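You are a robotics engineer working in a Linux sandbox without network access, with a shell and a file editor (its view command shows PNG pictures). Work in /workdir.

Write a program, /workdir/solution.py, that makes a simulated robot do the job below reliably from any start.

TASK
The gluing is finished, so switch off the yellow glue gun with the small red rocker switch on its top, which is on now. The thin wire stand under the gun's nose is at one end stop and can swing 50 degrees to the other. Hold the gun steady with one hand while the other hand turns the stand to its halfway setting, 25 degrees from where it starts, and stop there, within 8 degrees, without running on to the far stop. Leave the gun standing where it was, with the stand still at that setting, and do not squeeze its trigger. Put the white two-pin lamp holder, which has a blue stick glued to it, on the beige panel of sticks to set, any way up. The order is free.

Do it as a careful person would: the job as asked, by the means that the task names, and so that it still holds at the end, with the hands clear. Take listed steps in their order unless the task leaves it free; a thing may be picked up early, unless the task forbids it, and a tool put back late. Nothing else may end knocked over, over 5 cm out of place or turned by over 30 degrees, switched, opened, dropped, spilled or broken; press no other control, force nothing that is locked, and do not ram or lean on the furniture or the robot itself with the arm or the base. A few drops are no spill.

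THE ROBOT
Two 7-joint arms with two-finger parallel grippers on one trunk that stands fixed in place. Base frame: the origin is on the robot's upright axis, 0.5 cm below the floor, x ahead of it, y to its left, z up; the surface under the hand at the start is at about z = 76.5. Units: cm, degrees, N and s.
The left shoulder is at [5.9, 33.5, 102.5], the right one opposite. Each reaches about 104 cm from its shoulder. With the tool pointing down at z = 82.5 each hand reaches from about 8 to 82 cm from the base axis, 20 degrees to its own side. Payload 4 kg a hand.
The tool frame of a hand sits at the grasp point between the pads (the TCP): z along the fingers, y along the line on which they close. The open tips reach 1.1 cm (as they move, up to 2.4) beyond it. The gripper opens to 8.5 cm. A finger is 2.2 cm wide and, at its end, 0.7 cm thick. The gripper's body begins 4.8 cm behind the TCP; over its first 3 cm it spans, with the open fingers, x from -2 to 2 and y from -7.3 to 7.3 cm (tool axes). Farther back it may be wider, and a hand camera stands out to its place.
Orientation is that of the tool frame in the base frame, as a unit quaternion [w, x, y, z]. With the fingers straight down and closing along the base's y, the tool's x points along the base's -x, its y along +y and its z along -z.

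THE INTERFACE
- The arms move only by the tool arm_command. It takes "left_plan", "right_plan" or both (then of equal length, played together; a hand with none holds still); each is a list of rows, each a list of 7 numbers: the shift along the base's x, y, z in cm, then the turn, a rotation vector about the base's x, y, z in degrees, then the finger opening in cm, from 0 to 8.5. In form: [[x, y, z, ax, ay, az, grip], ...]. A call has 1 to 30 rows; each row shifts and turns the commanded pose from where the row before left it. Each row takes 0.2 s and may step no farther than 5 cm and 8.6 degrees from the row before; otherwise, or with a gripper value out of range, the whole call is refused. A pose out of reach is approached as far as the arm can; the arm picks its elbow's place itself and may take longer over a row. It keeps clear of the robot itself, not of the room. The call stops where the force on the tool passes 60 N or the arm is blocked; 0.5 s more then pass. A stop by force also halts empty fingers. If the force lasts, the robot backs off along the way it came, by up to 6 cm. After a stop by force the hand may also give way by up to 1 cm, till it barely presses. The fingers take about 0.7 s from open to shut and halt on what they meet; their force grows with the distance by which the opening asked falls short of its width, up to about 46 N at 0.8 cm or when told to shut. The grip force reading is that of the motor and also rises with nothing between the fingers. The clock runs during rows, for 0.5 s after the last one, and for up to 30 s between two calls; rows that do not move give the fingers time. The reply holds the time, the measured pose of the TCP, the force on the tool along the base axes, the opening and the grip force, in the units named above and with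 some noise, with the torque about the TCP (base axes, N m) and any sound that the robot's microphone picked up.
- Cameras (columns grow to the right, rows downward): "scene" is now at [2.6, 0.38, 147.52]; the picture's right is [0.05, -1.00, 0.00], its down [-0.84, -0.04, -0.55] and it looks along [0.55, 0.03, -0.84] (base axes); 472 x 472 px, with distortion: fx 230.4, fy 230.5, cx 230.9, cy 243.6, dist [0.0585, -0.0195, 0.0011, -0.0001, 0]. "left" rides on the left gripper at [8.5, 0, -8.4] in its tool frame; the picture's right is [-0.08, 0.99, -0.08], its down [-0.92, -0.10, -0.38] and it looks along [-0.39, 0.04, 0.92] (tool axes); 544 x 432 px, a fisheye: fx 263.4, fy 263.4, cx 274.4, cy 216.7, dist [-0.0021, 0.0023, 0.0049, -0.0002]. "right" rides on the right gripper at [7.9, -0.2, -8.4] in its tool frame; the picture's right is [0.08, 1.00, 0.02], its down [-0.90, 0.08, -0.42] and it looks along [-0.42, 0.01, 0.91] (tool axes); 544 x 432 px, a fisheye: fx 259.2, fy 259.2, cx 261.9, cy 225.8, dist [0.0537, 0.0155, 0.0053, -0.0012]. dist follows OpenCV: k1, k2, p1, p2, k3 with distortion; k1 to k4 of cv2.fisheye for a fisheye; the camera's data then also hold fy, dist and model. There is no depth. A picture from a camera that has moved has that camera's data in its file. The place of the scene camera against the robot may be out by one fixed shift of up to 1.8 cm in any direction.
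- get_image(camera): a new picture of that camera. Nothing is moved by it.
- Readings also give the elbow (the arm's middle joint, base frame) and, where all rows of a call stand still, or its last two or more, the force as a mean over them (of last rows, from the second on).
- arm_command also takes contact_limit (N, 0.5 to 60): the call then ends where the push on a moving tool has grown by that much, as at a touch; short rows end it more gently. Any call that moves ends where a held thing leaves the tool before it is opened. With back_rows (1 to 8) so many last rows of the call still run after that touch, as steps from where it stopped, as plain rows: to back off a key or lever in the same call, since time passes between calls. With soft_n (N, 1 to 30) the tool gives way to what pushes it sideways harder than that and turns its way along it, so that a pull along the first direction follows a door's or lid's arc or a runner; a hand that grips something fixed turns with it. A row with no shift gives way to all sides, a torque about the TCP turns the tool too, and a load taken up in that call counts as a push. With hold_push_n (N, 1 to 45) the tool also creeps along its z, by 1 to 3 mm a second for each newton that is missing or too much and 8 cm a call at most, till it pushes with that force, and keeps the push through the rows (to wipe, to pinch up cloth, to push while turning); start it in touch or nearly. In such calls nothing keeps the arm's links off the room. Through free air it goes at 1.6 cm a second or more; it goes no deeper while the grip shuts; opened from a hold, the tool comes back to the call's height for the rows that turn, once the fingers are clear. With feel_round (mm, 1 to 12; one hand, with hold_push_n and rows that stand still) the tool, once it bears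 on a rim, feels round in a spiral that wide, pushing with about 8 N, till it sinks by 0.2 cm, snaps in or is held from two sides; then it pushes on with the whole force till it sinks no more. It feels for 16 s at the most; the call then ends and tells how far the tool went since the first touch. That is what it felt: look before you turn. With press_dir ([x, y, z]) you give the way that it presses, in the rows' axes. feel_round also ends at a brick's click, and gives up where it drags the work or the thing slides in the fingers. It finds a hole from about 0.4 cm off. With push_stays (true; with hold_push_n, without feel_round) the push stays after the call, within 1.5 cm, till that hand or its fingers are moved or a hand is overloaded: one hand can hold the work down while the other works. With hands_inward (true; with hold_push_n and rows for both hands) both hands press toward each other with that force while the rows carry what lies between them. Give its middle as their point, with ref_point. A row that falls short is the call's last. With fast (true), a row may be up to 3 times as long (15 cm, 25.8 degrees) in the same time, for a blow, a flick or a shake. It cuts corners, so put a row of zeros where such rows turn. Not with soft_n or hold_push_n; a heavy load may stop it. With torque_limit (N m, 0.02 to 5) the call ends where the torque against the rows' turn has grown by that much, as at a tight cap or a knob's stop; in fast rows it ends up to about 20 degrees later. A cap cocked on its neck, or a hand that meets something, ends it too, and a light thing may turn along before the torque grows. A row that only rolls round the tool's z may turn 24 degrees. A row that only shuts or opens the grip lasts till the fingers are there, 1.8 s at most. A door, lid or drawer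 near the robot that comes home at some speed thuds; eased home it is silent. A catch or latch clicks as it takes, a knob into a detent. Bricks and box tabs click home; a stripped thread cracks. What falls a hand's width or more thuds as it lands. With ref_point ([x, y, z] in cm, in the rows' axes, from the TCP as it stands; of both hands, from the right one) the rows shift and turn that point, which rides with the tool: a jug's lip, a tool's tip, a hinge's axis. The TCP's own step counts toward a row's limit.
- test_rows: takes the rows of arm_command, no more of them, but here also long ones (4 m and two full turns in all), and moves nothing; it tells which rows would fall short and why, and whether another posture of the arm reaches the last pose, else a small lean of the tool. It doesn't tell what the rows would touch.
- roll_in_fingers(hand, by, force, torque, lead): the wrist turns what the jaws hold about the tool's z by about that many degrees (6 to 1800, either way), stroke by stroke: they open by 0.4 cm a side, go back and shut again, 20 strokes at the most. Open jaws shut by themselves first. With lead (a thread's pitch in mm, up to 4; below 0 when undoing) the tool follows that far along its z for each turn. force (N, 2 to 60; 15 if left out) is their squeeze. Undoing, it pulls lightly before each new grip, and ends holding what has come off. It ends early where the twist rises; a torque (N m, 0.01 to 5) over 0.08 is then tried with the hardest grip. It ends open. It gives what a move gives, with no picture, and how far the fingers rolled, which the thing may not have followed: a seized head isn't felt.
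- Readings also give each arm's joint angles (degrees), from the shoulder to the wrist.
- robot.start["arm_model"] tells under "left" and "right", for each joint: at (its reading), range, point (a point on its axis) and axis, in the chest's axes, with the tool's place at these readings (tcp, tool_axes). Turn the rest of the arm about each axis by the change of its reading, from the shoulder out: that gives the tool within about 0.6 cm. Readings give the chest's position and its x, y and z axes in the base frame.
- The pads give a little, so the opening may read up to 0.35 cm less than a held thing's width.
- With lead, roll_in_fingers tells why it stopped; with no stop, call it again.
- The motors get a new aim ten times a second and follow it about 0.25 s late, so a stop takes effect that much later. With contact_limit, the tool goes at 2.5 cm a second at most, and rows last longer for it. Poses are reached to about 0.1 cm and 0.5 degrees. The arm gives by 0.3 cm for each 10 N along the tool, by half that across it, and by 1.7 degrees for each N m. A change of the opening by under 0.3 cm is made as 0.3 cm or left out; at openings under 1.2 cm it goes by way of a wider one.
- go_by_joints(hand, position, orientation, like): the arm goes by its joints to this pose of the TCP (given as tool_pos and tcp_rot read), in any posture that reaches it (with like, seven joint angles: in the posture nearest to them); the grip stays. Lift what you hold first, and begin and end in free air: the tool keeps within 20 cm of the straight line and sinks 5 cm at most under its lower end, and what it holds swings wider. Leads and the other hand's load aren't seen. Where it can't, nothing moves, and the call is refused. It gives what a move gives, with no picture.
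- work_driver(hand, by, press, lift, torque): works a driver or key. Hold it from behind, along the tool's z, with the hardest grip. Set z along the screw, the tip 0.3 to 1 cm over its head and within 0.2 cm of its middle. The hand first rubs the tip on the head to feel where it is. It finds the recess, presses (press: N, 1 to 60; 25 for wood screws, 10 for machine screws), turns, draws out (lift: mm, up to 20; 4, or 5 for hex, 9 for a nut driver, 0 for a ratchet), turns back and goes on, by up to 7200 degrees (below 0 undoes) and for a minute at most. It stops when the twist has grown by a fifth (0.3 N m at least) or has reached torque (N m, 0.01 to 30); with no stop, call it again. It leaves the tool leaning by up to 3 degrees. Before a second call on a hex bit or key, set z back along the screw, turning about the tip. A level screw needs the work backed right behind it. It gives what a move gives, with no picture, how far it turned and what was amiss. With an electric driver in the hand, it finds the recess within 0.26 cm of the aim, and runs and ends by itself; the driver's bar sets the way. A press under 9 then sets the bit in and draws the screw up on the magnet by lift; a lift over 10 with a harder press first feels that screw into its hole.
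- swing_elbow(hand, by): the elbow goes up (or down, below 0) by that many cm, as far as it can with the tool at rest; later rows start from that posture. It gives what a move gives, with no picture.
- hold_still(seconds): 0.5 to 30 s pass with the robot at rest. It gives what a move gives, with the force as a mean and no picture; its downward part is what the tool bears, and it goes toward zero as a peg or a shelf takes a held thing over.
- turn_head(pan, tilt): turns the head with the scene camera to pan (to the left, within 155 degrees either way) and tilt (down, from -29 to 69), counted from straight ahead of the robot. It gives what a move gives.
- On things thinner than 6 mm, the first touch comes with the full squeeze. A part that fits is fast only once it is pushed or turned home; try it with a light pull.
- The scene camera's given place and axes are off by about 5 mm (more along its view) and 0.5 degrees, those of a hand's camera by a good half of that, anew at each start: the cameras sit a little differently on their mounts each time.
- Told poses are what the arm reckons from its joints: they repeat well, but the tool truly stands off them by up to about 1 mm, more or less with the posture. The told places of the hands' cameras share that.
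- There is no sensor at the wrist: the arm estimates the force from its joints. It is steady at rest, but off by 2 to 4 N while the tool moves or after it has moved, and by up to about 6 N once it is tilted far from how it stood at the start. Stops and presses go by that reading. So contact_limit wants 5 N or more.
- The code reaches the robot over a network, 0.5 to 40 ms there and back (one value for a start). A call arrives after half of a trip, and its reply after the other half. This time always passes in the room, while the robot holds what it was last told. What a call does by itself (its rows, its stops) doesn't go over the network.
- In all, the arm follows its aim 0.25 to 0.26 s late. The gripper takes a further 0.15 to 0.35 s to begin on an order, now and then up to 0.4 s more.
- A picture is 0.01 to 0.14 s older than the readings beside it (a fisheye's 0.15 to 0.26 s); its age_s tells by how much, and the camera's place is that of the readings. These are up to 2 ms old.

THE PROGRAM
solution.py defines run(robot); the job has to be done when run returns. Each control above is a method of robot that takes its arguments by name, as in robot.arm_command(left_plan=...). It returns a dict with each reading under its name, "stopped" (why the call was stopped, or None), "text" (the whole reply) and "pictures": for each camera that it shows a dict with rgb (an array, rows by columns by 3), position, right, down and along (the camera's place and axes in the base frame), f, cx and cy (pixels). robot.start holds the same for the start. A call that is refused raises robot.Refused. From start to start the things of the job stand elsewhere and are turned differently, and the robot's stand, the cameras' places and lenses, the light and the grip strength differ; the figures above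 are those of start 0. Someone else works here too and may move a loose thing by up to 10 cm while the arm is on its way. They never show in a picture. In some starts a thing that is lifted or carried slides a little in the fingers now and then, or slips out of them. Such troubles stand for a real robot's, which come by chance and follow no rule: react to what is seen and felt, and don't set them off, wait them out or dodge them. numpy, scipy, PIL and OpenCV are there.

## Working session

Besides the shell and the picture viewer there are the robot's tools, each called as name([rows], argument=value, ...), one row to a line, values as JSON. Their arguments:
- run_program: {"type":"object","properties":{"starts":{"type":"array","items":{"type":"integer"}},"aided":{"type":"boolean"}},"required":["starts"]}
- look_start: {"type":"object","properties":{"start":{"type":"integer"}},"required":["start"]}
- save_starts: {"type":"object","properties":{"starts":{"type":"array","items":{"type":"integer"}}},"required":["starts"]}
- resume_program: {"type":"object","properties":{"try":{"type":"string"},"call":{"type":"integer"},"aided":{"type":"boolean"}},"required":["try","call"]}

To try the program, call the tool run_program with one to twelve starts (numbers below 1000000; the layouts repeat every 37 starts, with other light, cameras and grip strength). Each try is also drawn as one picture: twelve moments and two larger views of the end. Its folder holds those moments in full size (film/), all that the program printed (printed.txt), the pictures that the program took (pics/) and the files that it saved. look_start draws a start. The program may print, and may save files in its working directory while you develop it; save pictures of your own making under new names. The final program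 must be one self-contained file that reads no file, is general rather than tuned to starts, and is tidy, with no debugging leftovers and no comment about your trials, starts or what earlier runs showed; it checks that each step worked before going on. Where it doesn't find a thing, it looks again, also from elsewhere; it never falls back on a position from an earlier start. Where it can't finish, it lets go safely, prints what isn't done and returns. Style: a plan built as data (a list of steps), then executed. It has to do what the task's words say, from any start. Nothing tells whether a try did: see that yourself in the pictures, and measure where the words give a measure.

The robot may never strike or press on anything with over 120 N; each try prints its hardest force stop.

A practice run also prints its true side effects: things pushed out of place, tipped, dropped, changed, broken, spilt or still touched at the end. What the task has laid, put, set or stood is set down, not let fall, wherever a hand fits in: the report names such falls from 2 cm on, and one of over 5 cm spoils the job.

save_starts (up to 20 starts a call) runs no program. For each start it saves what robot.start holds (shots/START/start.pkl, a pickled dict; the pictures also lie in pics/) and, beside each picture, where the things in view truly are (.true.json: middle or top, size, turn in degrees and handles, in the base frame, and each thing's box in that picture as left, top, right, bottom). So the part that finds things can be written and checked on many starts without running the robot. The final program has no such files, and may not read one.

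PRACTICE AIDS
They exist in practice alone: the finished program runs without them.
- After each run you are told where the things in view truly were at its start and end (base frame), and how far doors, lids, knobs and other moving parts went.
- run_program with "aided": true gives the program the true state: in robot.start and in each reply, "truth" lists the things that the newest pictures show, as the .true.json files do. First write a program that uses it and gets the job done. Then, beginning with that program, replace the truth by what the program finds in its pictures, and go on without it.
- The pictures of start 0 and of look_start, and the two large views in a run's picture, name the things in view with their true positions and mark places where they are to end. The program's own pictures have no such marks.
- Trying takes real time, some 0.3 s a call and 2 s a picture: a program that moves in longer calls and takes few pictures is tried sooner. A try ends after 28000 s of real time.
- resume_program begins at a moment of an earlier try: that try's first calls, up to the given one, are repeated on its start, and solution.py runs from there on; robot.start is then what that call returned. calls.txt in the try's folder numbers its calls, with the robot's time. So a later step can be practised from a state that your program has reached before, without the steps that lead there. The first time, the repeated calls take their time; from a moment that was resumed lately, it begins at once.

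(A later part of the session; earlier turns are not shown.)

View /workdir/dev/v.png

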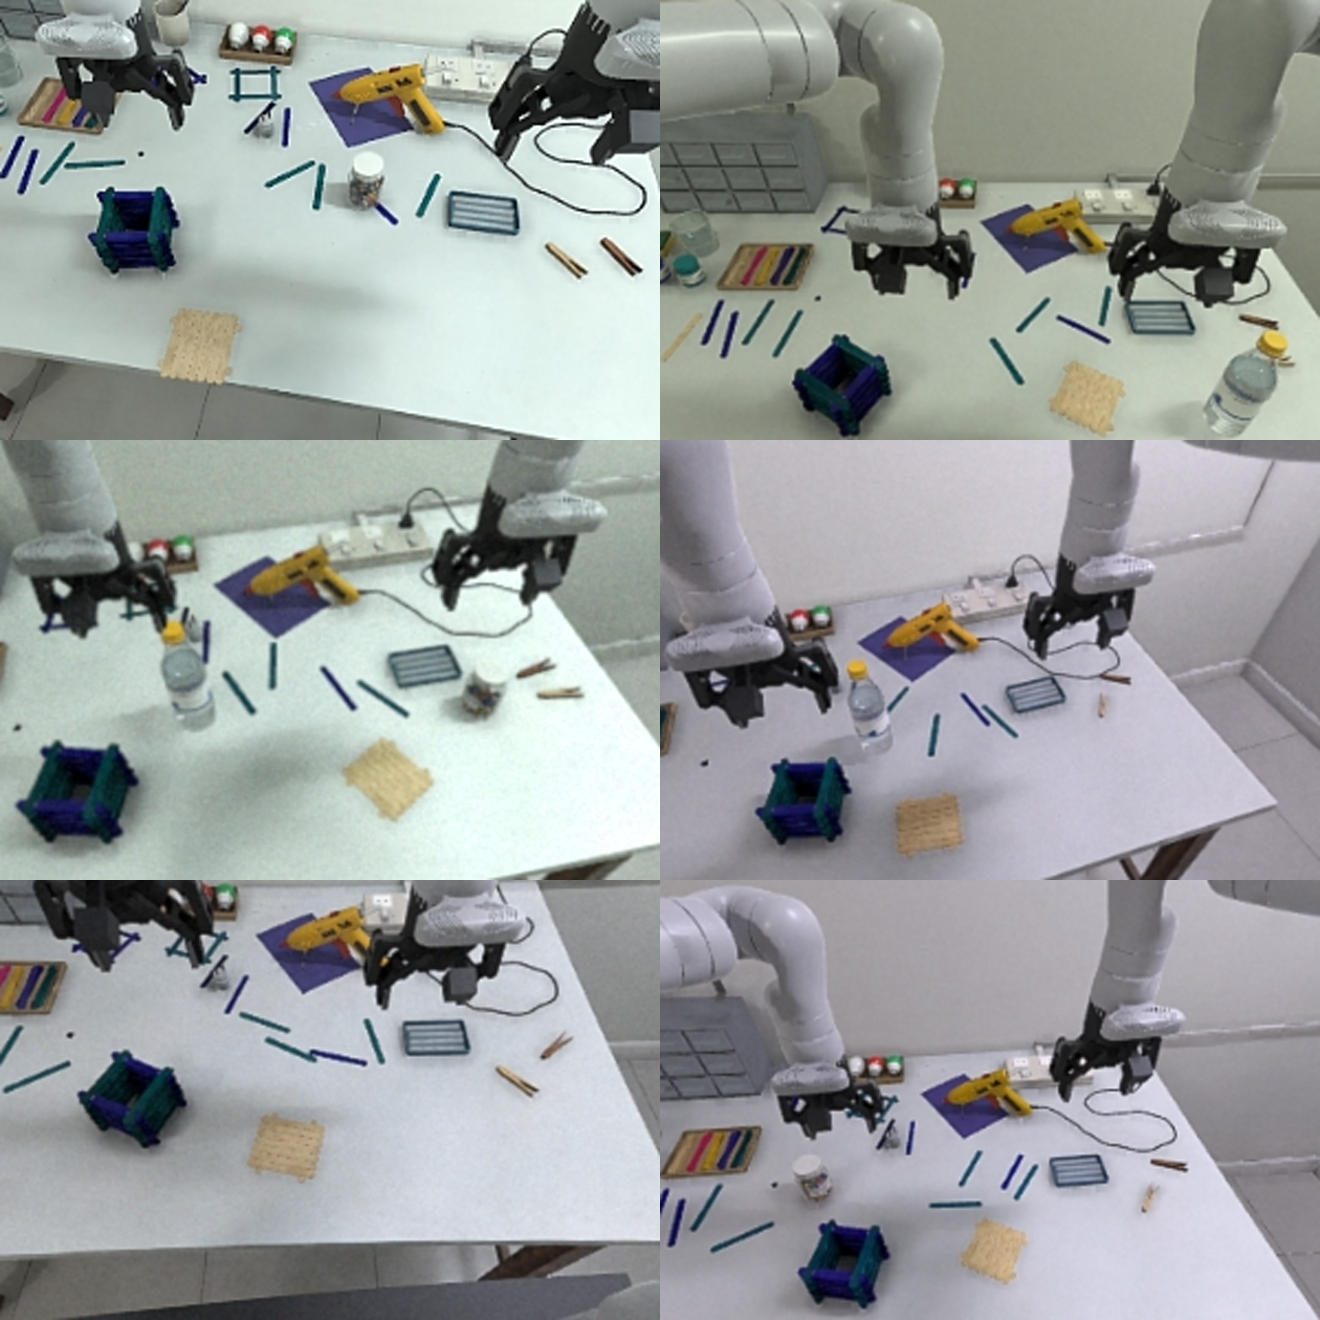

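```bash
cd /workdir; cat > dev/lib0.py <<'E'
import numpy as np, cv2, pickle
from scipy.spatial.transform import Rotation as Rot
def unit(v):
    v=np.asarray(v,float); return v/np.linalg.norm(v)
def q2R(q): return Rot.from_quat([q[1],q[2],q[3],q[0]]).as_matrix()
def R2q(R):
    q=Rot.from_matrix(R).as_quat(); return [q[3],q[0],q[1],q[2]]
def frame(z,x):
    z=unit(z); x=np.asarray(x,float); x=unit(x-z*(x@z)); return np.column_stack([x,np.cross(z,x),z])
def rot(axis,deg): return Rot.from_rotvec(unit(axis)*np.radians(deg)).as_matrix()
class Bot:
    def __init__(s,robot):
        s.r=robot; s.last=robot.start
        s.cmd={h:s.pose(h) for h in('left','right')}
        s.grip={h:min(8.5,robot.start[h+'_gripper_width']) for h in('left','right')}
        s.shots=[]
    def pose(s,h): return np.array(s.last[h+'_tool_pos']),q2R(s.last[h+'_tcp_rot'])
    def rows(s,h,p,R,grip=None,step=4.,turn=8.):
        p0,R0=s.cmd[h]; g=s.grip[h] if grip is None else grip
        d=np.asarray(p)-p0; w=np.degrees(Rot.from_matrix(R@R0.T).as_rotvec())
        n=max(1,int(np.ceil(max(np.linalg.norm(d)/step,np.linalg.norm(w)/turn))))
        return [[*map(float,d/n),*map(float,w/n),float(g)]]*n
    def move(s,h,p,R=None,grip=None,step=4.,turn=8.,**kw):
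        R=s.cmd[h][1] if R is None else R
        rows=s.rows(h,p,R,grip,step,turn)
        for i in range(0,len(rows),30):
            s.last=s.r.arm_command(**{h+'_plan':rows[i:i+30]},**kw)
            if s.last['stopped']: print('STOP',s.last['stopped']); break
        s.grip[h]=rows[-1][6]
        q,Q=s.pose(h)
        e=np.linalg.norm(q-p); a=np.degrees(Rot.from_matrix(R@Q.T).magnitude())
        s.cmd[h]=(np.array(p,float),R) if not s.last['stopped'] and e<0.6 and a<3 else (q,Q)
        print(h,np.round(p,2),'err',np.round(q-p,2),round(a,2),'F',s.last[h+'_contact_force'],'w',s.last[h+'_gripper_width'],'J',s.last[h+'_joint angles'])
        return s.last
    def snap(s,cam):
        r=s.r.get_image(camera=cam); s.shots.append(r); return r
    def save(s): pickle.dump(s.shots,open('shots.pkl','wb'))
def truth(r,name):
    T=r['truth']
    if isinstance(T,dict): T=T['things']
    return next((t for t in T if t['name']==name),None)
E
cat > dev/ex1.py <<'E'
def run(robot):
    b=Bot(robot)
    print(robot.start['truth'])
    g=truth(robot.start,'glue gun'); c=np.array(g['centre']); yaw=g['yaw']
    u=rot([0,0,1],yaw)@[1,0,0]; v=rot([0,0,1],yaw+90)@[1,0,0]; up=np.array([0,0,1.])
    def view(h,cam,target,xdir):
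        pic=robot.start['pictures'][h]; p0=np.array(robot.start[h+'_tool_pos']); R0=q2R(robot.start[h+'_tcp_rot'])
        off=R0.T@(pic['position']-p0); al=R0.T@pic['along']
        R=frame(target-cam,xdir)@frame(al,[1,0,0]).T
        r=b.move(h,cam-R@off,R); print(r['pictures'].keys())
        r=b.snap(h); return r
    t=c+up*3
    r=view('right',c+up*28+v*6-u*3,t,v); print(r['text']); print(r.keys())
    view('right',c+up*22+v*8,t+up*3,v)
    view('right',c+up*16+v*16,t,v)
    view('right',c+up*8+v*18,t-up*2,v-up)
    view('right',c+up*20+v*12-u*14,t,v)
    b.move('right',[55,-35,108],frame(-up,[-1,0,0]))
    view('left',c+up*24+v*6+u*10,t,v)
    view('left',c+up*15+v*10+u*17,t+u*5-up*3,v+u)
    view('left',c+up*9+v*14+u*9,t+u*6-up*5,v)
    b.move('left',b.cmd['left'][0]+up*12)
    l=np.array(truth(robot.start,'lamp holder')['centre'])
    view('left',l+up*20+v*2,l,v)
    view('left',l+up*14+v*12,l,v)
    view('left',l+up*14+v*6+u*11,l,v+u)
    view('left',l+up*16+v*8-u*8,l,v-u)
    b.snap('scene')
    b.save()
E
cat dev/lib0.py dev/ex1.py > solution.py
```

```text
(no output)
```

run_program(starts=[5], aided=true)

```text
start 5: the program ran to its end; ended at 27 s after 27 calls; force stops 0; side effects: none; picture: runs/004_start5/film.png
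truly, at the start (base frame, cm): glue gun switch middle [80.9, -9.8, 89.0], turned to 10.0 degrees (shut -10.0, open 10.0); glue gun middle [80.6, -10.5, 80.6], turned 78.0 degrees; wire stand middle [81.9, -4.0, 78.0], turned to 0.0 degrees (shut 0.0, open 50.0); lamp holder middle [76.0, 13.6, 79.5], turned 139.0 degrees; stick panel middle [38.2, 1.6, 76.9], turned -106.0 degrees; popsicle stick middle [55.7, -8.6, 76.8], turned 71.0 degrees; hot glue stick middle [55.7, -27.0, 77.7], turned -94.0 degrees; popsicle stick middle [59.1, -15.9, 76.8], turned 8.0 degrees; hot glue stick middle [57.4, -27.3, 77.7], turned -92.0 degrees; stick lamp shade middle [46.6, 25.8, 81.1], turned -118.0 degrees; refill tray middle [58.3, -27.3, 77.5], turned -93.0 degrees; hot glue stick middle [59.1, -27.6, 77.7], turned -94.0 degrees; hot glue stick middle [60.8, -27.3, 77.7], turned -92.0 degrees; wooden peg middle [47.6, -39.1, 77.3], turned -141.0 degrees; popsicle stick middle [58.2, 0.2, 76.8], turned -122.0 degrees; beige peg jaw middle [48.4, -39.7, 77.3], turned to -0.0 degrees (shut 0.0, open 19.0)
truly, at the end (base frame, cm): glue gun middle [80.6, -10.5, 80.6], turned 78.0 degrees; wire stand middle [81.9, -4.0, 78.0], turned to 0.0 degrees (shut 0.0, open 50.0); lamp holder middle [76.0, 13.6, 79.5], turned 139.0 degrees; stick panel middle [38.2, 1.6, 76.9], turned -106.0 degrees; square-ended popsicle stick middle [77.1, 14.7, 79.5], turned -28.0 degrees; popsicle stick middle [73.2, 10.5, 76.8], turned 158.0 degrees; popsicle stick middle [65.2, 5.0, 76.8], turned -118.0 degrees; square stick frame middle [88.6, 19.5, 76.9], turned -115.0 degrees; drip card middle [85.0, -4.7, 76.8], its own corners [[72.3, -2.9, 76.8], [79.1, -16.1, 76.8], [97.7, -6.5,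 76.8], [91.0, 6.7, 76.8]], 100% lying open; popsicle stick middle [58.2, 0.2, 76.8], turned -122.0 degrees; glue gun trigger middle [80.5, -11.1, 82.1], turned to -0.0 degrees (shut 0.0, open 20.0); hot glue stick middle [80.0, -14.1, 89.0], turned 78.0 degrees; green night bulb middle [100.9, 13.2, 79.0], turned -94.0 degrees; red night bulb middle [101.1, 18.4, 79.0], turned -94.0 degrees; bulb tray middle [101.2, 18.9, 77.8], turned -93.0 degrees; popsicle stick middle [55.7, -8.6, 76.8], turned 71.0 degrees
truly, parts that move: glue gun switch turns from -10 (shut) to 10 (open) degrees: 10 at the start, 10 to 10 on the way, 10 at the end; wire stand turns from 0 (shut) to 50 (open) degrees: 0 at the start, 0 to 0 on the way, 0 at the end; beige peg jaw turns from 0 (shut) to 19 (open) degrees: -0 at the start, -0 to -0 on the way, -0 at the end; glue gun trigger turns from 0 (shut) to 20 (open) degrees: -0 at the start, -0 to -0 on the way, -0 at the end; first table socket switch turns from -10 (shut) to 10 (open) degrees: -10 at the start, -10 to -10 on the way, -10 at the end; second table socket switch turns from -10 (shut) to 10 (open) degrees: -10 at the start, -10 to -10 on the way, -10 at the end; third table socket switch turns from -10 (shut) to 10 (open) degrees: -10 at the start, -10 to -10 on the way, -10 at the end; brown peg jaw turns from 0 (shut) to 19 (open) degrees: -0 at the start, -0 to -0 on the way, -0 at the end
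: 'wooden peg', 'centre': [47.6, -39.1, 77.3], 'size': [7.8, 0.9, 1.1], 'yaw': -141.0, 'tilt': 0, 'foot_top_z': [76.7, 77.8]}, {'name': 'popsicle stick', 'centre': [58.2, 0.2, 76.8], 'size': [11.2, 1.4, 0.2], 'yaw': -122.0, 'tilt': 0, 'foot_top_z': [76.7, 76.9]}, {'name': 'beige peg jaw', 'centre': [48.4, -39.7, 77.3], 'handles': [[46.0, -42.2, 77.3]], 'moves': 'turns', 'axis': [0.0, 0.0, -1.0], 'pivot': [47.9, -39.5, 76.7], 'now': -0.0, 'shut_open': [0.0, 19.0]}]
right [ 81.13 -12.2   99.62] err [-12.65  -1.36   1.98] 5.2 F [0.8, 0.6, 4.0] w 8.51 J [13.9, 65.0, -28.8, 3.9, 22.0, 114.6, 154.2]
dict_keys([])
taken
dict_keys(['stopped', 'text', 'taken', 'truth', 'pictures'])
right [ 81.42 -10.29  95.32] err [-12.87  -3.3    6.25] 12.23 F [0.7, 0.7, 4.0] w 8.51 J [14.3, 65.7, -28.6, 2.1, 22.2, 115.4, 154.6]
dict_keys([])
right [75.77 -9.09 93.58] err [-0.01  0.04  0.05] 0.21 F [1.7, 2.0, 1.2] w 8.51 J [18.9, 50.6, -18.4, 57.9, 41.4, 56.8, 120.9]
dict_keys([])
right [74.2  -8.76 89.09] err [0.01 0.04 0.1 ] 0.41 F [3.2, -0.5, 1.2] w 8.51 J [40.1, 47.9, 13.2, 83.5, 58.9, 27.4, 84.5]
dict_keys([])
right [ 75.75 -18.96  95.46] err [ 0.05  0.04 -0.03] 0.15 F [-0.3, -0.1, 1.1] w 8.51 J [-23.5, 61.0, -56.7, 56.5, 15.8, 57.5, 155.7]
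dict_keys([])
right [ 55 -35 108] err [-0.09 -0.08 -0.03] 0.47 F [-0.1, 0.5, 1.4] w 8.51 J [-30.5, 32.9, -53.0, 67.6, 25.6, 90.8, 162.6]
left [81.6  -5.32 95.32] err [-18.13   9.21   8.33] 15.9 F [0.7, -1.8, 1.6] w 8.51 J [19.9, 65.2, -33.5, 1.1, 17.0, 117.9, 159.9]
dict_keys([])
left [79.37 -1.01 89.85] err [-15.9    4.91  13.83] 52.49 F [0.7, -1.9, 1.6] w 8.51 J [19.8, 65.1, -33.5, 1.1, 17.0, 117.8, 159.9]
dict_keys([])
left [79.14 -2.57 84.96] err [-0.   -0.03 -0.03] 0.33 F [-0.8, -0.3, 1.1] w 8.51 J [13.8, 68.1, -31.6, 38.1, 23.4, 53.4, 158.5]
dict_keys([])
left [79.14 -2.57 96.96] err [-0.01  0.03  0.04] 0.33 F [0.4, -1.5, 1.6] w 8.51 J [17.1, 64.7, -32.5, 21.6, 21.8, 71.8, 161.1]
left [78.14 12.87 88.31] err [  0.87 -13.96   7.75] 43.36 F [0.4, -2.0, 1.1] w 8.51 J [20.8, 72.2, -31.8, 2.0, 21.7, 86.2, 166.2]
dict_keys([])
left [73.87 13.77 86.76] err [0.07 0.11 0.26] 0.28 F [0.9, -1.7, 1.9] w 8.51 J [7.0, 57.2, -24.4, 51.8, 24.4, 63.4, 164.3]
dict_keys([])
left [76.11 16.34 86.89] err [-1.33 -1.45 -0.  ] 26.66 F [-0.6, -1.1, 1.4] w 8.51 J [-5.4, 79.7, -94.9, 40.1, 82.0, 91.0, 175.0]
dict_keys([])
left [74.39 12.23 87.87] err [ 0.04 -0.07 -0.03] 0.11 F [-0.2, 0.2, 1.7] w 8.51 J [8.2, 76.9, -85.8, 26.7, 85.9, 97.5, 112.5]
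dict_keys([])
```

```bash
cd /workdir; ls runs/004_start5 runs/004_start5/pics; cat runs/004_start5/calls.txt | head -8; cat > dev/mont.py <<'E'
import sys,cv2,numpy as np
def mont(ims,cols,out='/workdir/dev/v.png',scale=1):
    ims=[cv2.imread(i) if isinstance(i,str) else i for i in ims]
    H=max(i.shape[0] for i in ims); W=max(i.shape[1] for i in ims)
    ims=[cv2.copyMakeBorder(i,0,H-i.shape[0],0,W-i.shape[1],0) for i in ims]
    while len(ims)%cols: ims.append(np.zeros_like(ims[0]))
    m=np.vstack([np.hstack(ims[i:i+cols]) for i in range(0,len(ims),cols)])
    if scale!=1: m=cv2.resize(m,None,fx=scale,fy=scale,interpolation=cv2.INTER_CUBIC if scale>1 else cv2.INTER_AREA)
    cv2.imwrite(out,m)
if __name__=='__main__':
    ims=[cv2.imread(f) for f in sys.argv[3:]]
    ims=[i[::-1,::-1].copy() if ('left' in f or 'right' in f) else i for i,f in zip(ims,sys.argv[3:])]
    mont(ims,int(sys.argv[1]),scale=float(sys.argv[2]))
E
python3 dev/mont.py 3 1 $(ls runs/004_start5/pics/*.png | grep -v 000_ | sed -n '3p;4p;5p;8p;10p;11p')
```

```text
runs/004_start5:
calls.txt
film
film.png
pics
printed.txt
shots.pkl
solution.py

runs/004_start5/pics:
000_left.json
000_left.png
000_right.json
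000_right.png
000_scene.json
000_scene.png
002_right.json
002_right.png
004_right.json
004_right.png
007_right.json
007_right.png
009_right.json
009_right.png
011_right.json
011_right.png
015_left.json
015_left.png
017_left.json
017_left.png
020_left.json
020_left.png
023_left.json
023_left.png
025_left.json
025_left.png
028_left.json
028_left.png
030_left.json
030_left.png
031_scene.json
031_scene.png
1 2.6 s arm_command
2 2.6 s get_image
3 3.4 s arm_command
4 3.4 s get_image
5 5.4 s arm_command
6 5.4 s get_image
7 6.6 s arm_command
8 6.6 s get_image
```

View /workdir/dev/v.png

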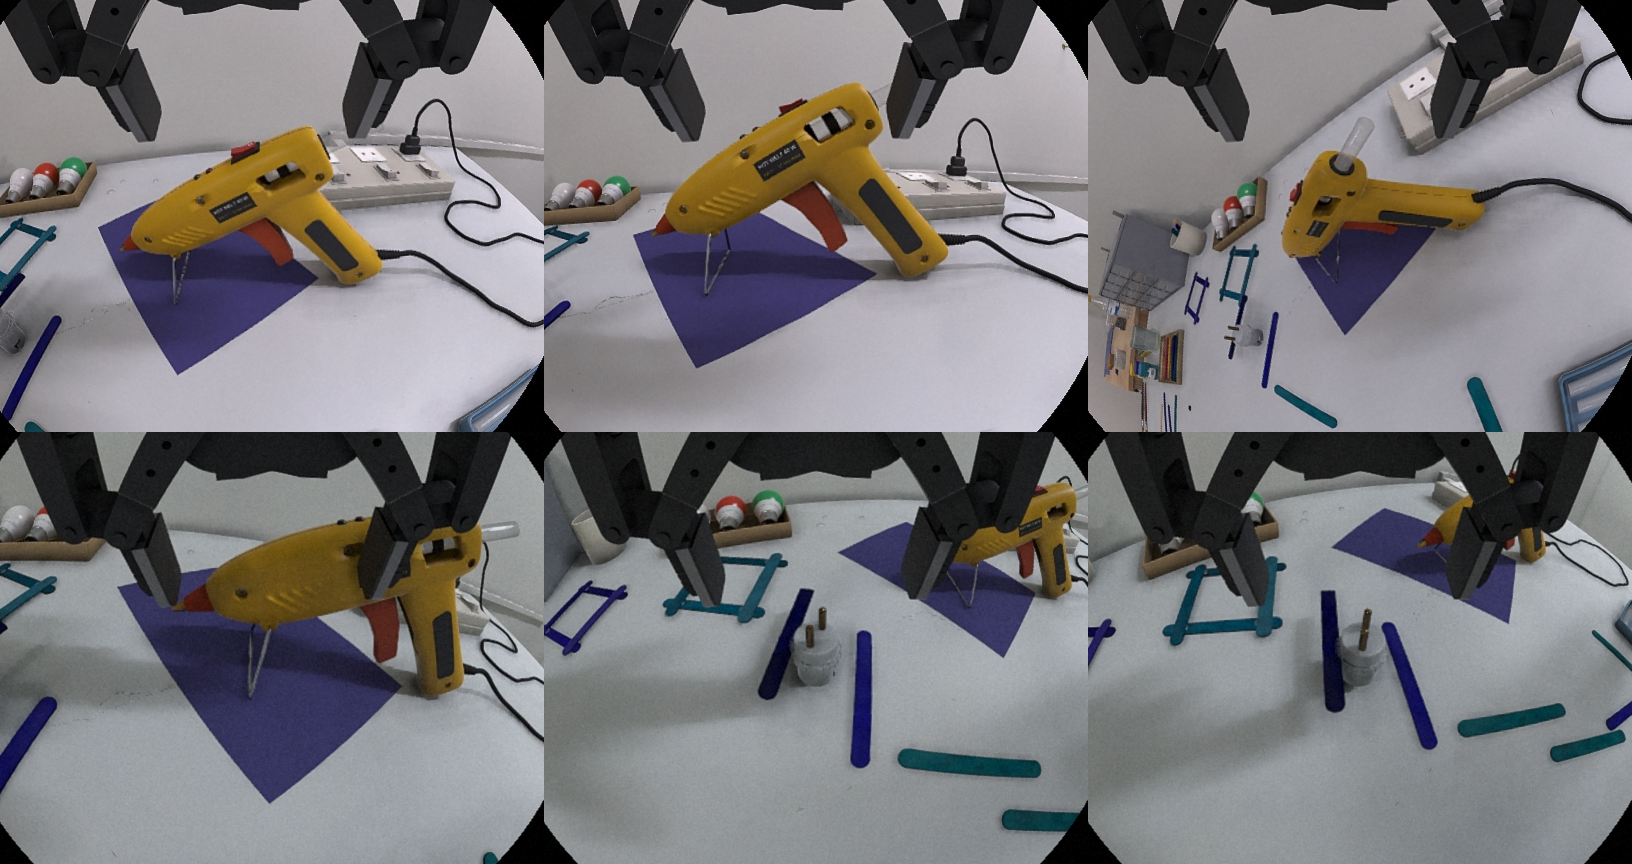

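View /workdir/runs/004_start5/film.png

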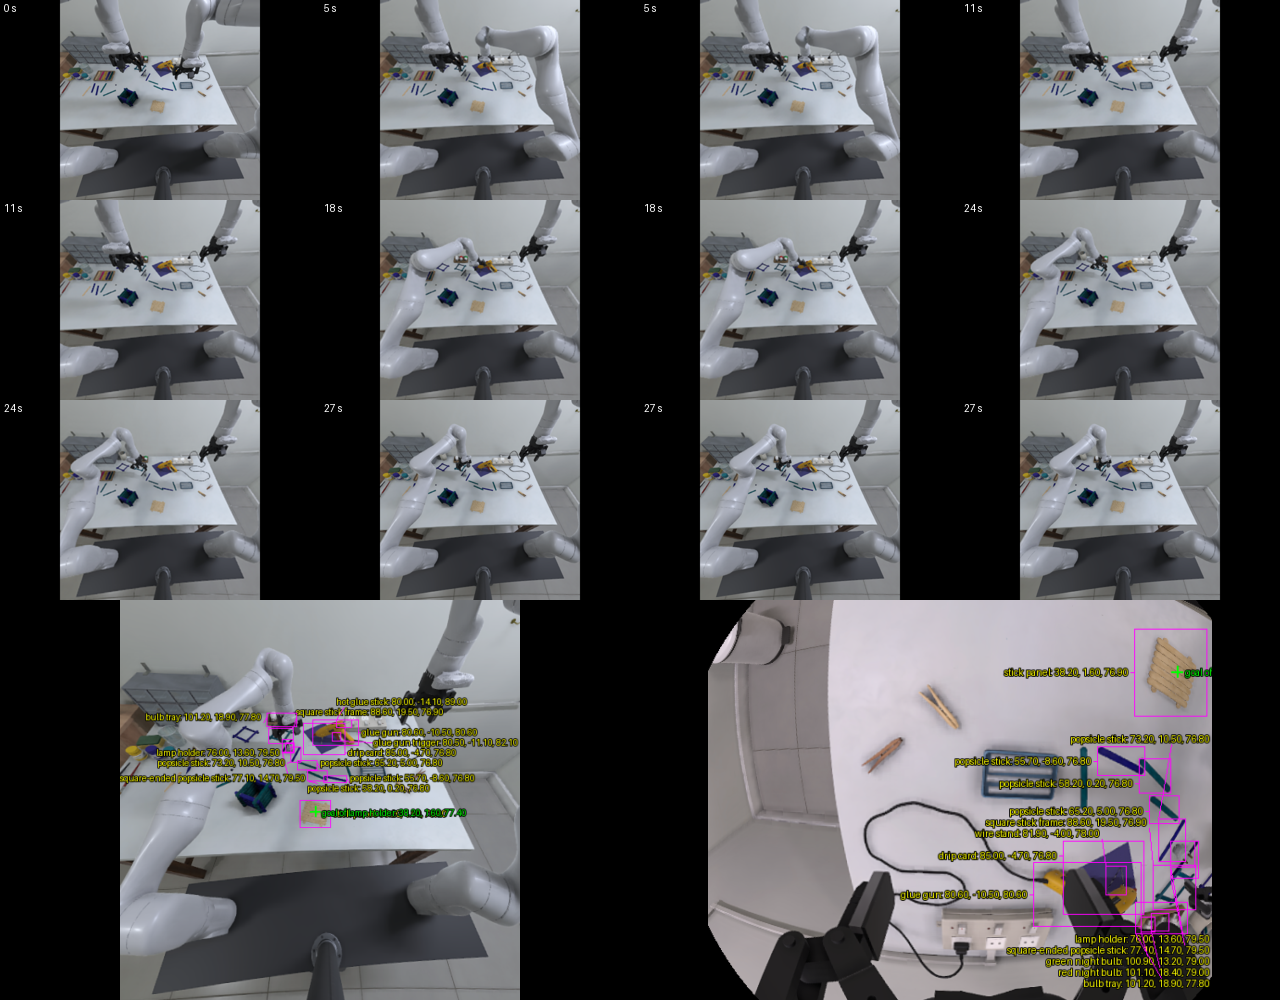

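```bash
cd /workdir; cat > dev/cam.py <<'E'
import numpy as np, cv2, json, pickle
from lib0 import *
def project(pic,P):
    P=np.asarray(P,float); d=P-np.asarray(pic['position'])
    x=d@np.asarray(pic['right']); y=d@np.asarray(pic['down']); z=d@np.asarray(pic['along'])
    k=pic['dist']
    if pic['model']=='fisheye':
        r=np.maximum(np.hypot(x,y),1e-9); t=np.arctan2(r,z); t2=t*t
        s=t*(1+t2*(k[0]+t2*(k[1]+t2*(k[2]+t2*k[3]))))/r; a=x*s; b=y*s
    else:
        x=x/z;y=y/z; r2=x*x+y*y; s=1+r2*(k[0]+r2*(k[1]+r2*k[4]))
        a=x*s+2*k[2]*x*y+k[3]*(r2+2*x*x); b=y*s+k[2]*(r2+2*y*y)+2*k[3]*x*y
    return np.stack([pic['f']*a+pic['cx'],pic['fy']*b+pic['cy']],-1)
def rays(pic,px):
    px=np.asarray(px,float); sh=px.shape[:-1]; px=px.reshape(-1,2)
    a=(px[:,0]-pic['cx'])/pic['f']; b=(px[:,1]-pic['cy'])/pic['fy']; k=pic['dist']
    if pic['model']=='fisheye':
        td=np.maximum(np.hypot(a,b),1e-9); t=td.copy()
        for _ in range(12):
            t2=t*t; t=td/(1+t2*(k[0]+t2*(k[1]+t2*(k[2]+t2*k[3]))))
        d=np.stack([a/td*np.sin(t),b/td*np.sin(t),np.cos(t)],-1)
    else:
        u=cv2.undistortPoints(np.stack([a,b],-1)[:,None],np.eye(3),np.array(k,float))[:,0]
        d=np.column_stack([u,np.ones(len(u))])
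    d=d@np.array([pic['right'],pic['down'],pic['along']]); d/=np.linalg.norm(d,axis=1)[:,None]
    return d.reshape(*sh,3)
def load(f):
    p=json.load(open(f.replace('.png','.json'))); p={k:(np.array(v) if isinstance(v,list) else v) for k,v in p.items()}
    p['rgb']=cv2.imread(f)[:,:,::-1].copy(); return p
def ortho(pic,o,ex,ey,xr,yr,res):
    X,Y=np.meshgrid(np.arange(xr[0],xr[1],1/res),np.arange(yr[1],yr[0],-1/res))
    uv=project(pic,o+X[...,None]*ex+Y[...,None]*ey).astype(np.float32)
    return cv2.remap(pic['rgb'],uv[...,0],uv[...,1],cv2.INTER_CUBIC)
def grid(im,xr,yr,res,step=1):
    im=im[:,:,::-1].copy(); o=im.copy()
    for x in range(int(np.ceil(xr[0])),int(xr[1])+1,step):
        cv2.line(o,(int((x-xr[0])*res),0),(int((x-xr[0])*res),im.shape[0]),(0,255,0),1)
    for y in range(int(np.ceil(yr[0])),int(yr[1])+1,step):
        cv2.line(o,(0,int((yr[1]-y)*res)),(im.shape[1],int((yr[1]-y)*res)),(0,255,0),1)
    im=cv2.addWeighted(im,.75,o,.25,0)
    for x in range(int(np.ceil(xr[0])),int(xr[1])+1,step): cv2.putText(im,str(x),(int((x-xr[0])*res)+2,12),0,.4,(0,0,255),1)
    for y in range(int(np.ceil(yr[0])),int(yr[1])+1,step): cv2.putText(im,str(y),(2,int((yr[1]-y)*res)-2),0,.4,(0,0,255),1)
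    return im
def tri(obs):
    A=np.zeros((3,3)); b=np.zeros(3); L=[]
    for pic,px in obs:
        d=rays(pic,px); M=np.eye(3)-np.outer(d,d); A+=M; b+=M@pic['position']; L.append((M,pic['position']))
    x=np.linalg.solve(A,b); return x,[round(float(np.linalg.norm(M@(x-p))),2) for M,p in L]
E
cd dev; python3 - <<'E'
from cam import *
from mont import mont
S=pickle.load(open('../runs/004_start5/shots.pkl','rb'))
seen={}
for s in S:
    for t in s['truth']: seen[(t['name'],tuple(t['centre']))]={k:v for k,v in t.items() if k!='box'}
for k,t in seen.items():
    if t['centre'][0]>70 and abs(t['centre'][1])<40: print(*t.values())
pic=S[3]['pictures']['right']
n=unit([-0.976,0.218,0.027]); u=unit(np.cross(n,[0,0,1])); w=np.cross(u,n); print(u,w)
o=np.array([81.97,-4.2,80.8])
im=grid(ortho(pic,o,-u,w,(-7,20),(-6,13),50),(-7,20),(-6,13),50)
cv2.imwrite('v.png',im)
a=S[3]['pictures']['right']['rgb'][::-1,::-1,::-1]; b=S[7]['pictures']['left']['rgb'][::-1,::-1,::-1]; c=S[2]['pictures']['right']['rgb'][::-1,::-1,::-1]; d=S[9]['pictures']['left']['rgb'][::-1,::-1,::-1]; e=S[4]['pictures']['right']['rgb'][::-1,::-1,::-1]
z=lambda i,x,y,r=45,g=1.4:cv2.convertScaleAbs(cv2.resize(i[y-r:y+r,x-r:x+r],(450,450),interpolation=cv2.INTER_CUBIC),alpha=g)
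mont([z(a,172,262),z(b,258,225),z(d,420,150,35),z(a,248,108,25,1),z(c,245,152,25,1),z(e,235,265,30)],3,'v2.png')
E
```

```text
glue gun switch [80.9, -9.8, 89.0] turns [0.98, -0.22, -0.03] [80.9, -9.8, 89.0] 10.0 [-10.0, 10.0]
glue gun [80.6, -10.5, 80.6] [21.6, 3.4, 15.3] 78.0 30 [68.5, 92.6]
wire stand [81.9, -4.0, 78.0] [[79.3, -3.5, 78.9]] turns [-0.98, 0.22, 0.03] [82.0, -4.2, 80.8] 0.0 [0.0, 50.0]
lamp holder [76.0, 13.6, 79.5] [3.3, 4.3, 5.5] 139.0 180 [76.7, 82.2]
hot glue stick [80.0, -14.1, 89.0] [10.0, 1.1, 1.1] 78.0 30 [86.0, 92.0]
glue gun trigger [80.5, -11.1, 82.1] [[80.3, -11.4, 80.5]] turns [-0.98, 0.22, 0.03] [81.0, -9.0, 84.0] -0.0 [0.0, 20.0]
drip card [85.0, -4.7, 76.8] [[97.7, -6.5, 76.8], [91.0, 6.7, 76.8], [72.3, -2.9, 76.8], [79.1, -16.1, 76.8]] 77.0 [[72.3, -2.9, 76.8], [79.1, -16.1, 76.8], [97.7, -6.5, 76.8], [91.0, 6.7, 76.8]] 1.0
first table socket switch [90.6, -22.1, 80.5] turns [-0.05, -1.0, 0.0] [90.6, -22.1, 80.4] -10.0 [-10.0, 10.0]
popsicle stick [73.2, 10.5, 76.8] [11.2, 1.2, 0.2] 158.0 0 [76.7, 76.9]
square-ended popsicle stick [77.1, 14.7, 79.5] [10.2, 1.2, 0.2] -28.0 0 [79.4, 79.6]
second table socket switch [90.2, -29.6, 80.5] turns [-0.05, -1.0, 0.0] [90.2, -29.6, 80.4] -10.0 [-10.0, 10.0]
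third table socket switch [89.8, -37.1, 80.5] turns [-0.05, -1.0, 0.0] [89.7, -37.1, 80.4] -10.0 [-10.0, 10.0]
square stick frame [88.6, 19.5, 76.9] [11.4, 11.5, 0.4] -115.0 0 [76.7, 77.1]
green night bulb [100.9, 13.2, 79.0] [4.4, 4.4, 7.0] -94.0 78 [75.6, 82.4]
red night bulb [101.1, 18.4, 79.0] [4.4, 4.4, 7.0] -94.0 78 [75.6, 82.4]
bulb tray [101.2, 18.9, 77.8] [16.5, 9.5, 2.2] -93.0 0 [76.7, 78.9]
[ 0.2179891  0.9759512 -0.       ] [ 0.02633977 -0.00588327  0.99963574]
```

View /workdir/dev/v.png

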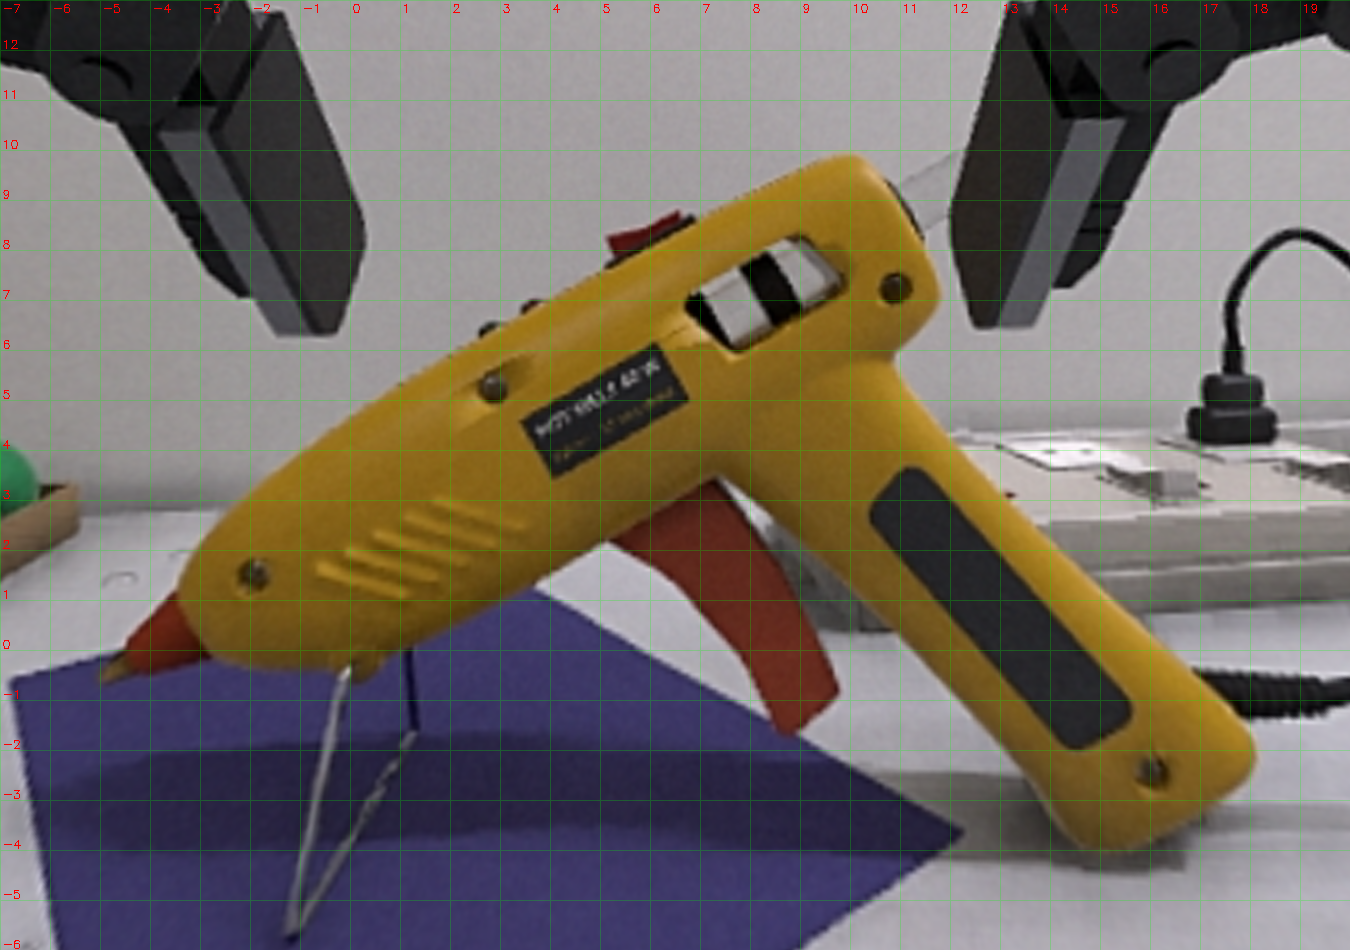

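View /workdir/dev/v2.png

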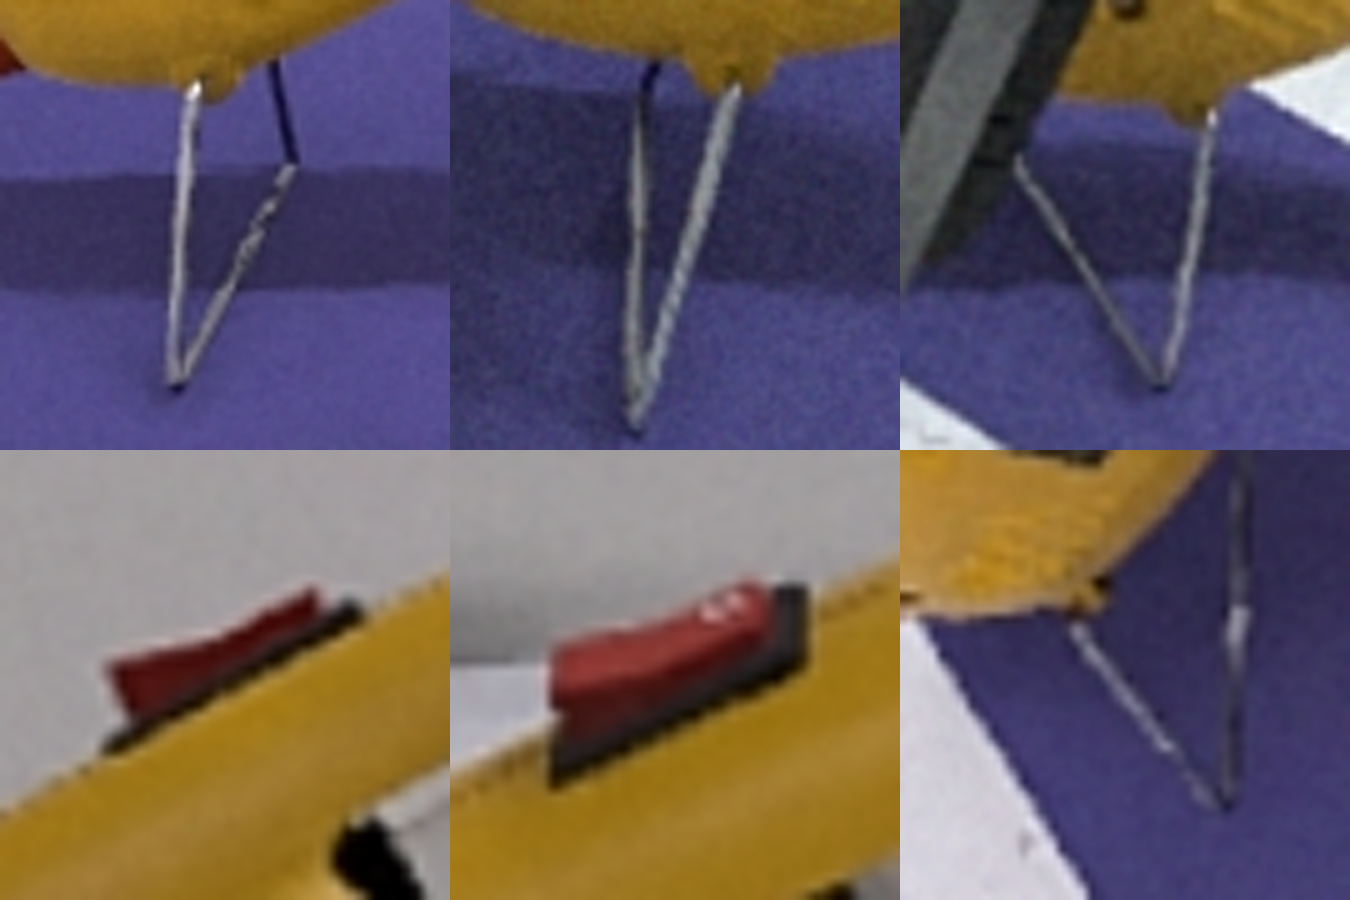

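```bash
cd /workdir/dev; python3 - <<'E'
from cam import *
from mont import mont
ims=[]
for s in range(40):
    d=pickle.load(open(f'../shots/{s}/start.pkl','rb'))
    line=[s]
    for h in('left','right'):
        pic=d['pictures'][h]; p=np.array(d[h+'_tool_pos']); R=q2R(d[h+'_tcp_rot'])
        line+=[np.round(p).astype(int),np.round(d[h+'_joint angles']).astype(int),np.round(R.T@(pic['position']-p),1),round(pic['f'])]
        if s in(0,3,4) and h=='right':
            K=4
            im=cv2.resize(pic['rgb'][:,:,::-1],None,fx=K,fy=K,interpolation=cv2.INTER_CUBIC)
            im=(255*(im/255.)**.7).astype(np.uint8)
            for sg in(-1,1):
                for a,b in [((1.1,4.265,1.1),(-1.1,4.265,1.1)),((1.1,4.265,1.1),(1.1,4.92,1.1)),((1.1,4.265,1.1),(1.1,4.265,-2.65)),((-1.1,4.265,1.1),(-1.1,4.265,-2.65)),((1.1,4.92,1.1),(1.1,4.92,-2.65))]:
                    uv=project(pic,p+(np.array([a,b])*[1,sg,1])@R.T); uv=(uv+.5)*K-.5
                    cv2.line(im,tuple(uv[0].round().astype(int)),tuple(uv[1].round().astype(int)),(0,0,255),1)
            ims.append(im[250*K:,70*K:470*K][:440])
    if s<14: print(*line, d['pictures']['scene']['rgb'].shape, d['pictures']['scene']['f'], d['head pan, tilt'])
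mont(ims,1)
E
```

```text
0 [ 50  22 104] [-15  26 -46  81  19  80 149] [ 8.6 -0.1 -8.4] 263 [ 39 -24 112] [-46  19 -82  88  18  90 144] [ 7.9 -0.2 -8.4] 259 (472, 472, 3) 230.4 [2.7, 56.8]
1 [ 51  20 105] [-13  29 -49  77  22  83 145] [ 7.8  0.3 -8.5] 294 [ 51 -36 106] [  38   28   68   83  -26   86 -151] [ 8.3 -0.1 -8.5] 278 (472, 472, 3) 216.8 [1.7, 53.1]
2 [ 44  13 106] [  4  20 -32  84  11  80 143] [ 8.1 -0.7 -8.6] 269 [ 43 -17 110] [-20  22 -65  82  20  88 136] [ 7.5 -0.3 -8.1] 294 (472, 472, 3) 214.2 [6.2, 41.0]
3 [ 51  19 104] [ -8  28 -42  78  19  80 146] [ 8.5 -0.1 -8.5] 287 [ 48 -25 107] [-31  30 -69  81  28  87 144] [ 8.   0.2 -8.3] 273 (472, 472, 3) 239.8 [-5.7, 49.7]
4 [ 44  12 108] [  7  20 -31  78  10  85 142] [ 8.4 -0.3 -8.3] 272 [ 47 -27 108] [-36  31 -75  82  29  89 143] [ 8.3  0.5 -8.5] 272 (472, 472, 3) 203.2 [-14.4, 46.4]
5 [ 44  14 113] [  1  19 -38  72  12  92 143] [ 8.4  0.3 -8.5] 281 [ 43 -16 106] [ -5  17 -40  88  11  79 145] [ 8.1 -0.6 -8. ] 283 (472, 472, 3) 212.8 [-4.5, 56.8]
6 [ 53  12 101] [  5  34 -34  72  18  79 142] [ 7.9 -0.6 -8.5] 291 [ 47 -27 109] [-30  22 -56  80  18  87 155] [ 7.5  0.3 -8.3] 275 (472, 472, 3) 187.6 [-9.1, 46.1]
7 [ 51  18 104] [ -8  31 -47  76  22  83 143] [ 8.5 -0.6 -8.4] 258 [ 40 -23 111] [-43  17 -77  89  17  88 146] [ 7.2  0.6 -8. ] 285 (472, 472, 3) 247.6 [-9.4, 43.3]
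8 [ 49  23 106] [-12  22 -37  80  13  82 155] [ 7.8 -0.3 -8.2] 286 [ 44 -15 108] [  0  18 -36  82  10  83 144] [ 7.9 -0.6 -8. ] 284 (472, 472, 3) 225.5 [0.0, 57.0]
9 [ 43  17 109] [ -4  16 -38  83  10  85 146] [ 8.4 -0.3 -8.3] 291 [ 51 -31 103] [-37  40 -75  82  38  87 143] [ 8.3 -0.3 -8.2] 284 (472, 472, 3) 199.1 [-15.7, 56.3]
10 [ 41  20 109] [-22  16 -56  88  13  83 146] [ 7.9  0.3 -8.1] 279 [ 50 -21 105] [-18  30 -56  79  25  83 143] [ 8.4 -0.2 -8.5] 264 (472, 472, 3) 194.2 [-1.1, 58.2]
11 [ 50  20 103] [-12  28 -44  80  19  79 148] [ 8.1  0.4 -8.5] 280 [ 42 -18 107] [-19  18 -56  88  15  82 142] [ 7.6 -0.6 -8. ] 254 (472, 472, 3) 222.2 [-8.4, 50.6]
12 [ 47  26 107] [-33  28 -67  83  26  86 146] [ 8.7  0.  -8.6] 273 [ 51 -19 103] [-13  31 -50  80  24  80 143] [ 8.1 -0.5 -8.6] 278 (472, 472, 3) 208.6 [-3.4, 56.2]
13 [ 43  17 109] [ -7  16 -41  84  11  84 146] [ 7.7  0.3 -8.5] 269 [ 44 -15 111] [  1  17 -35  78  10  88 145] [ 7.9 -0.6 -8.5] 263 (472, 472, 3) 236.1 [2.1, 51.6]
```

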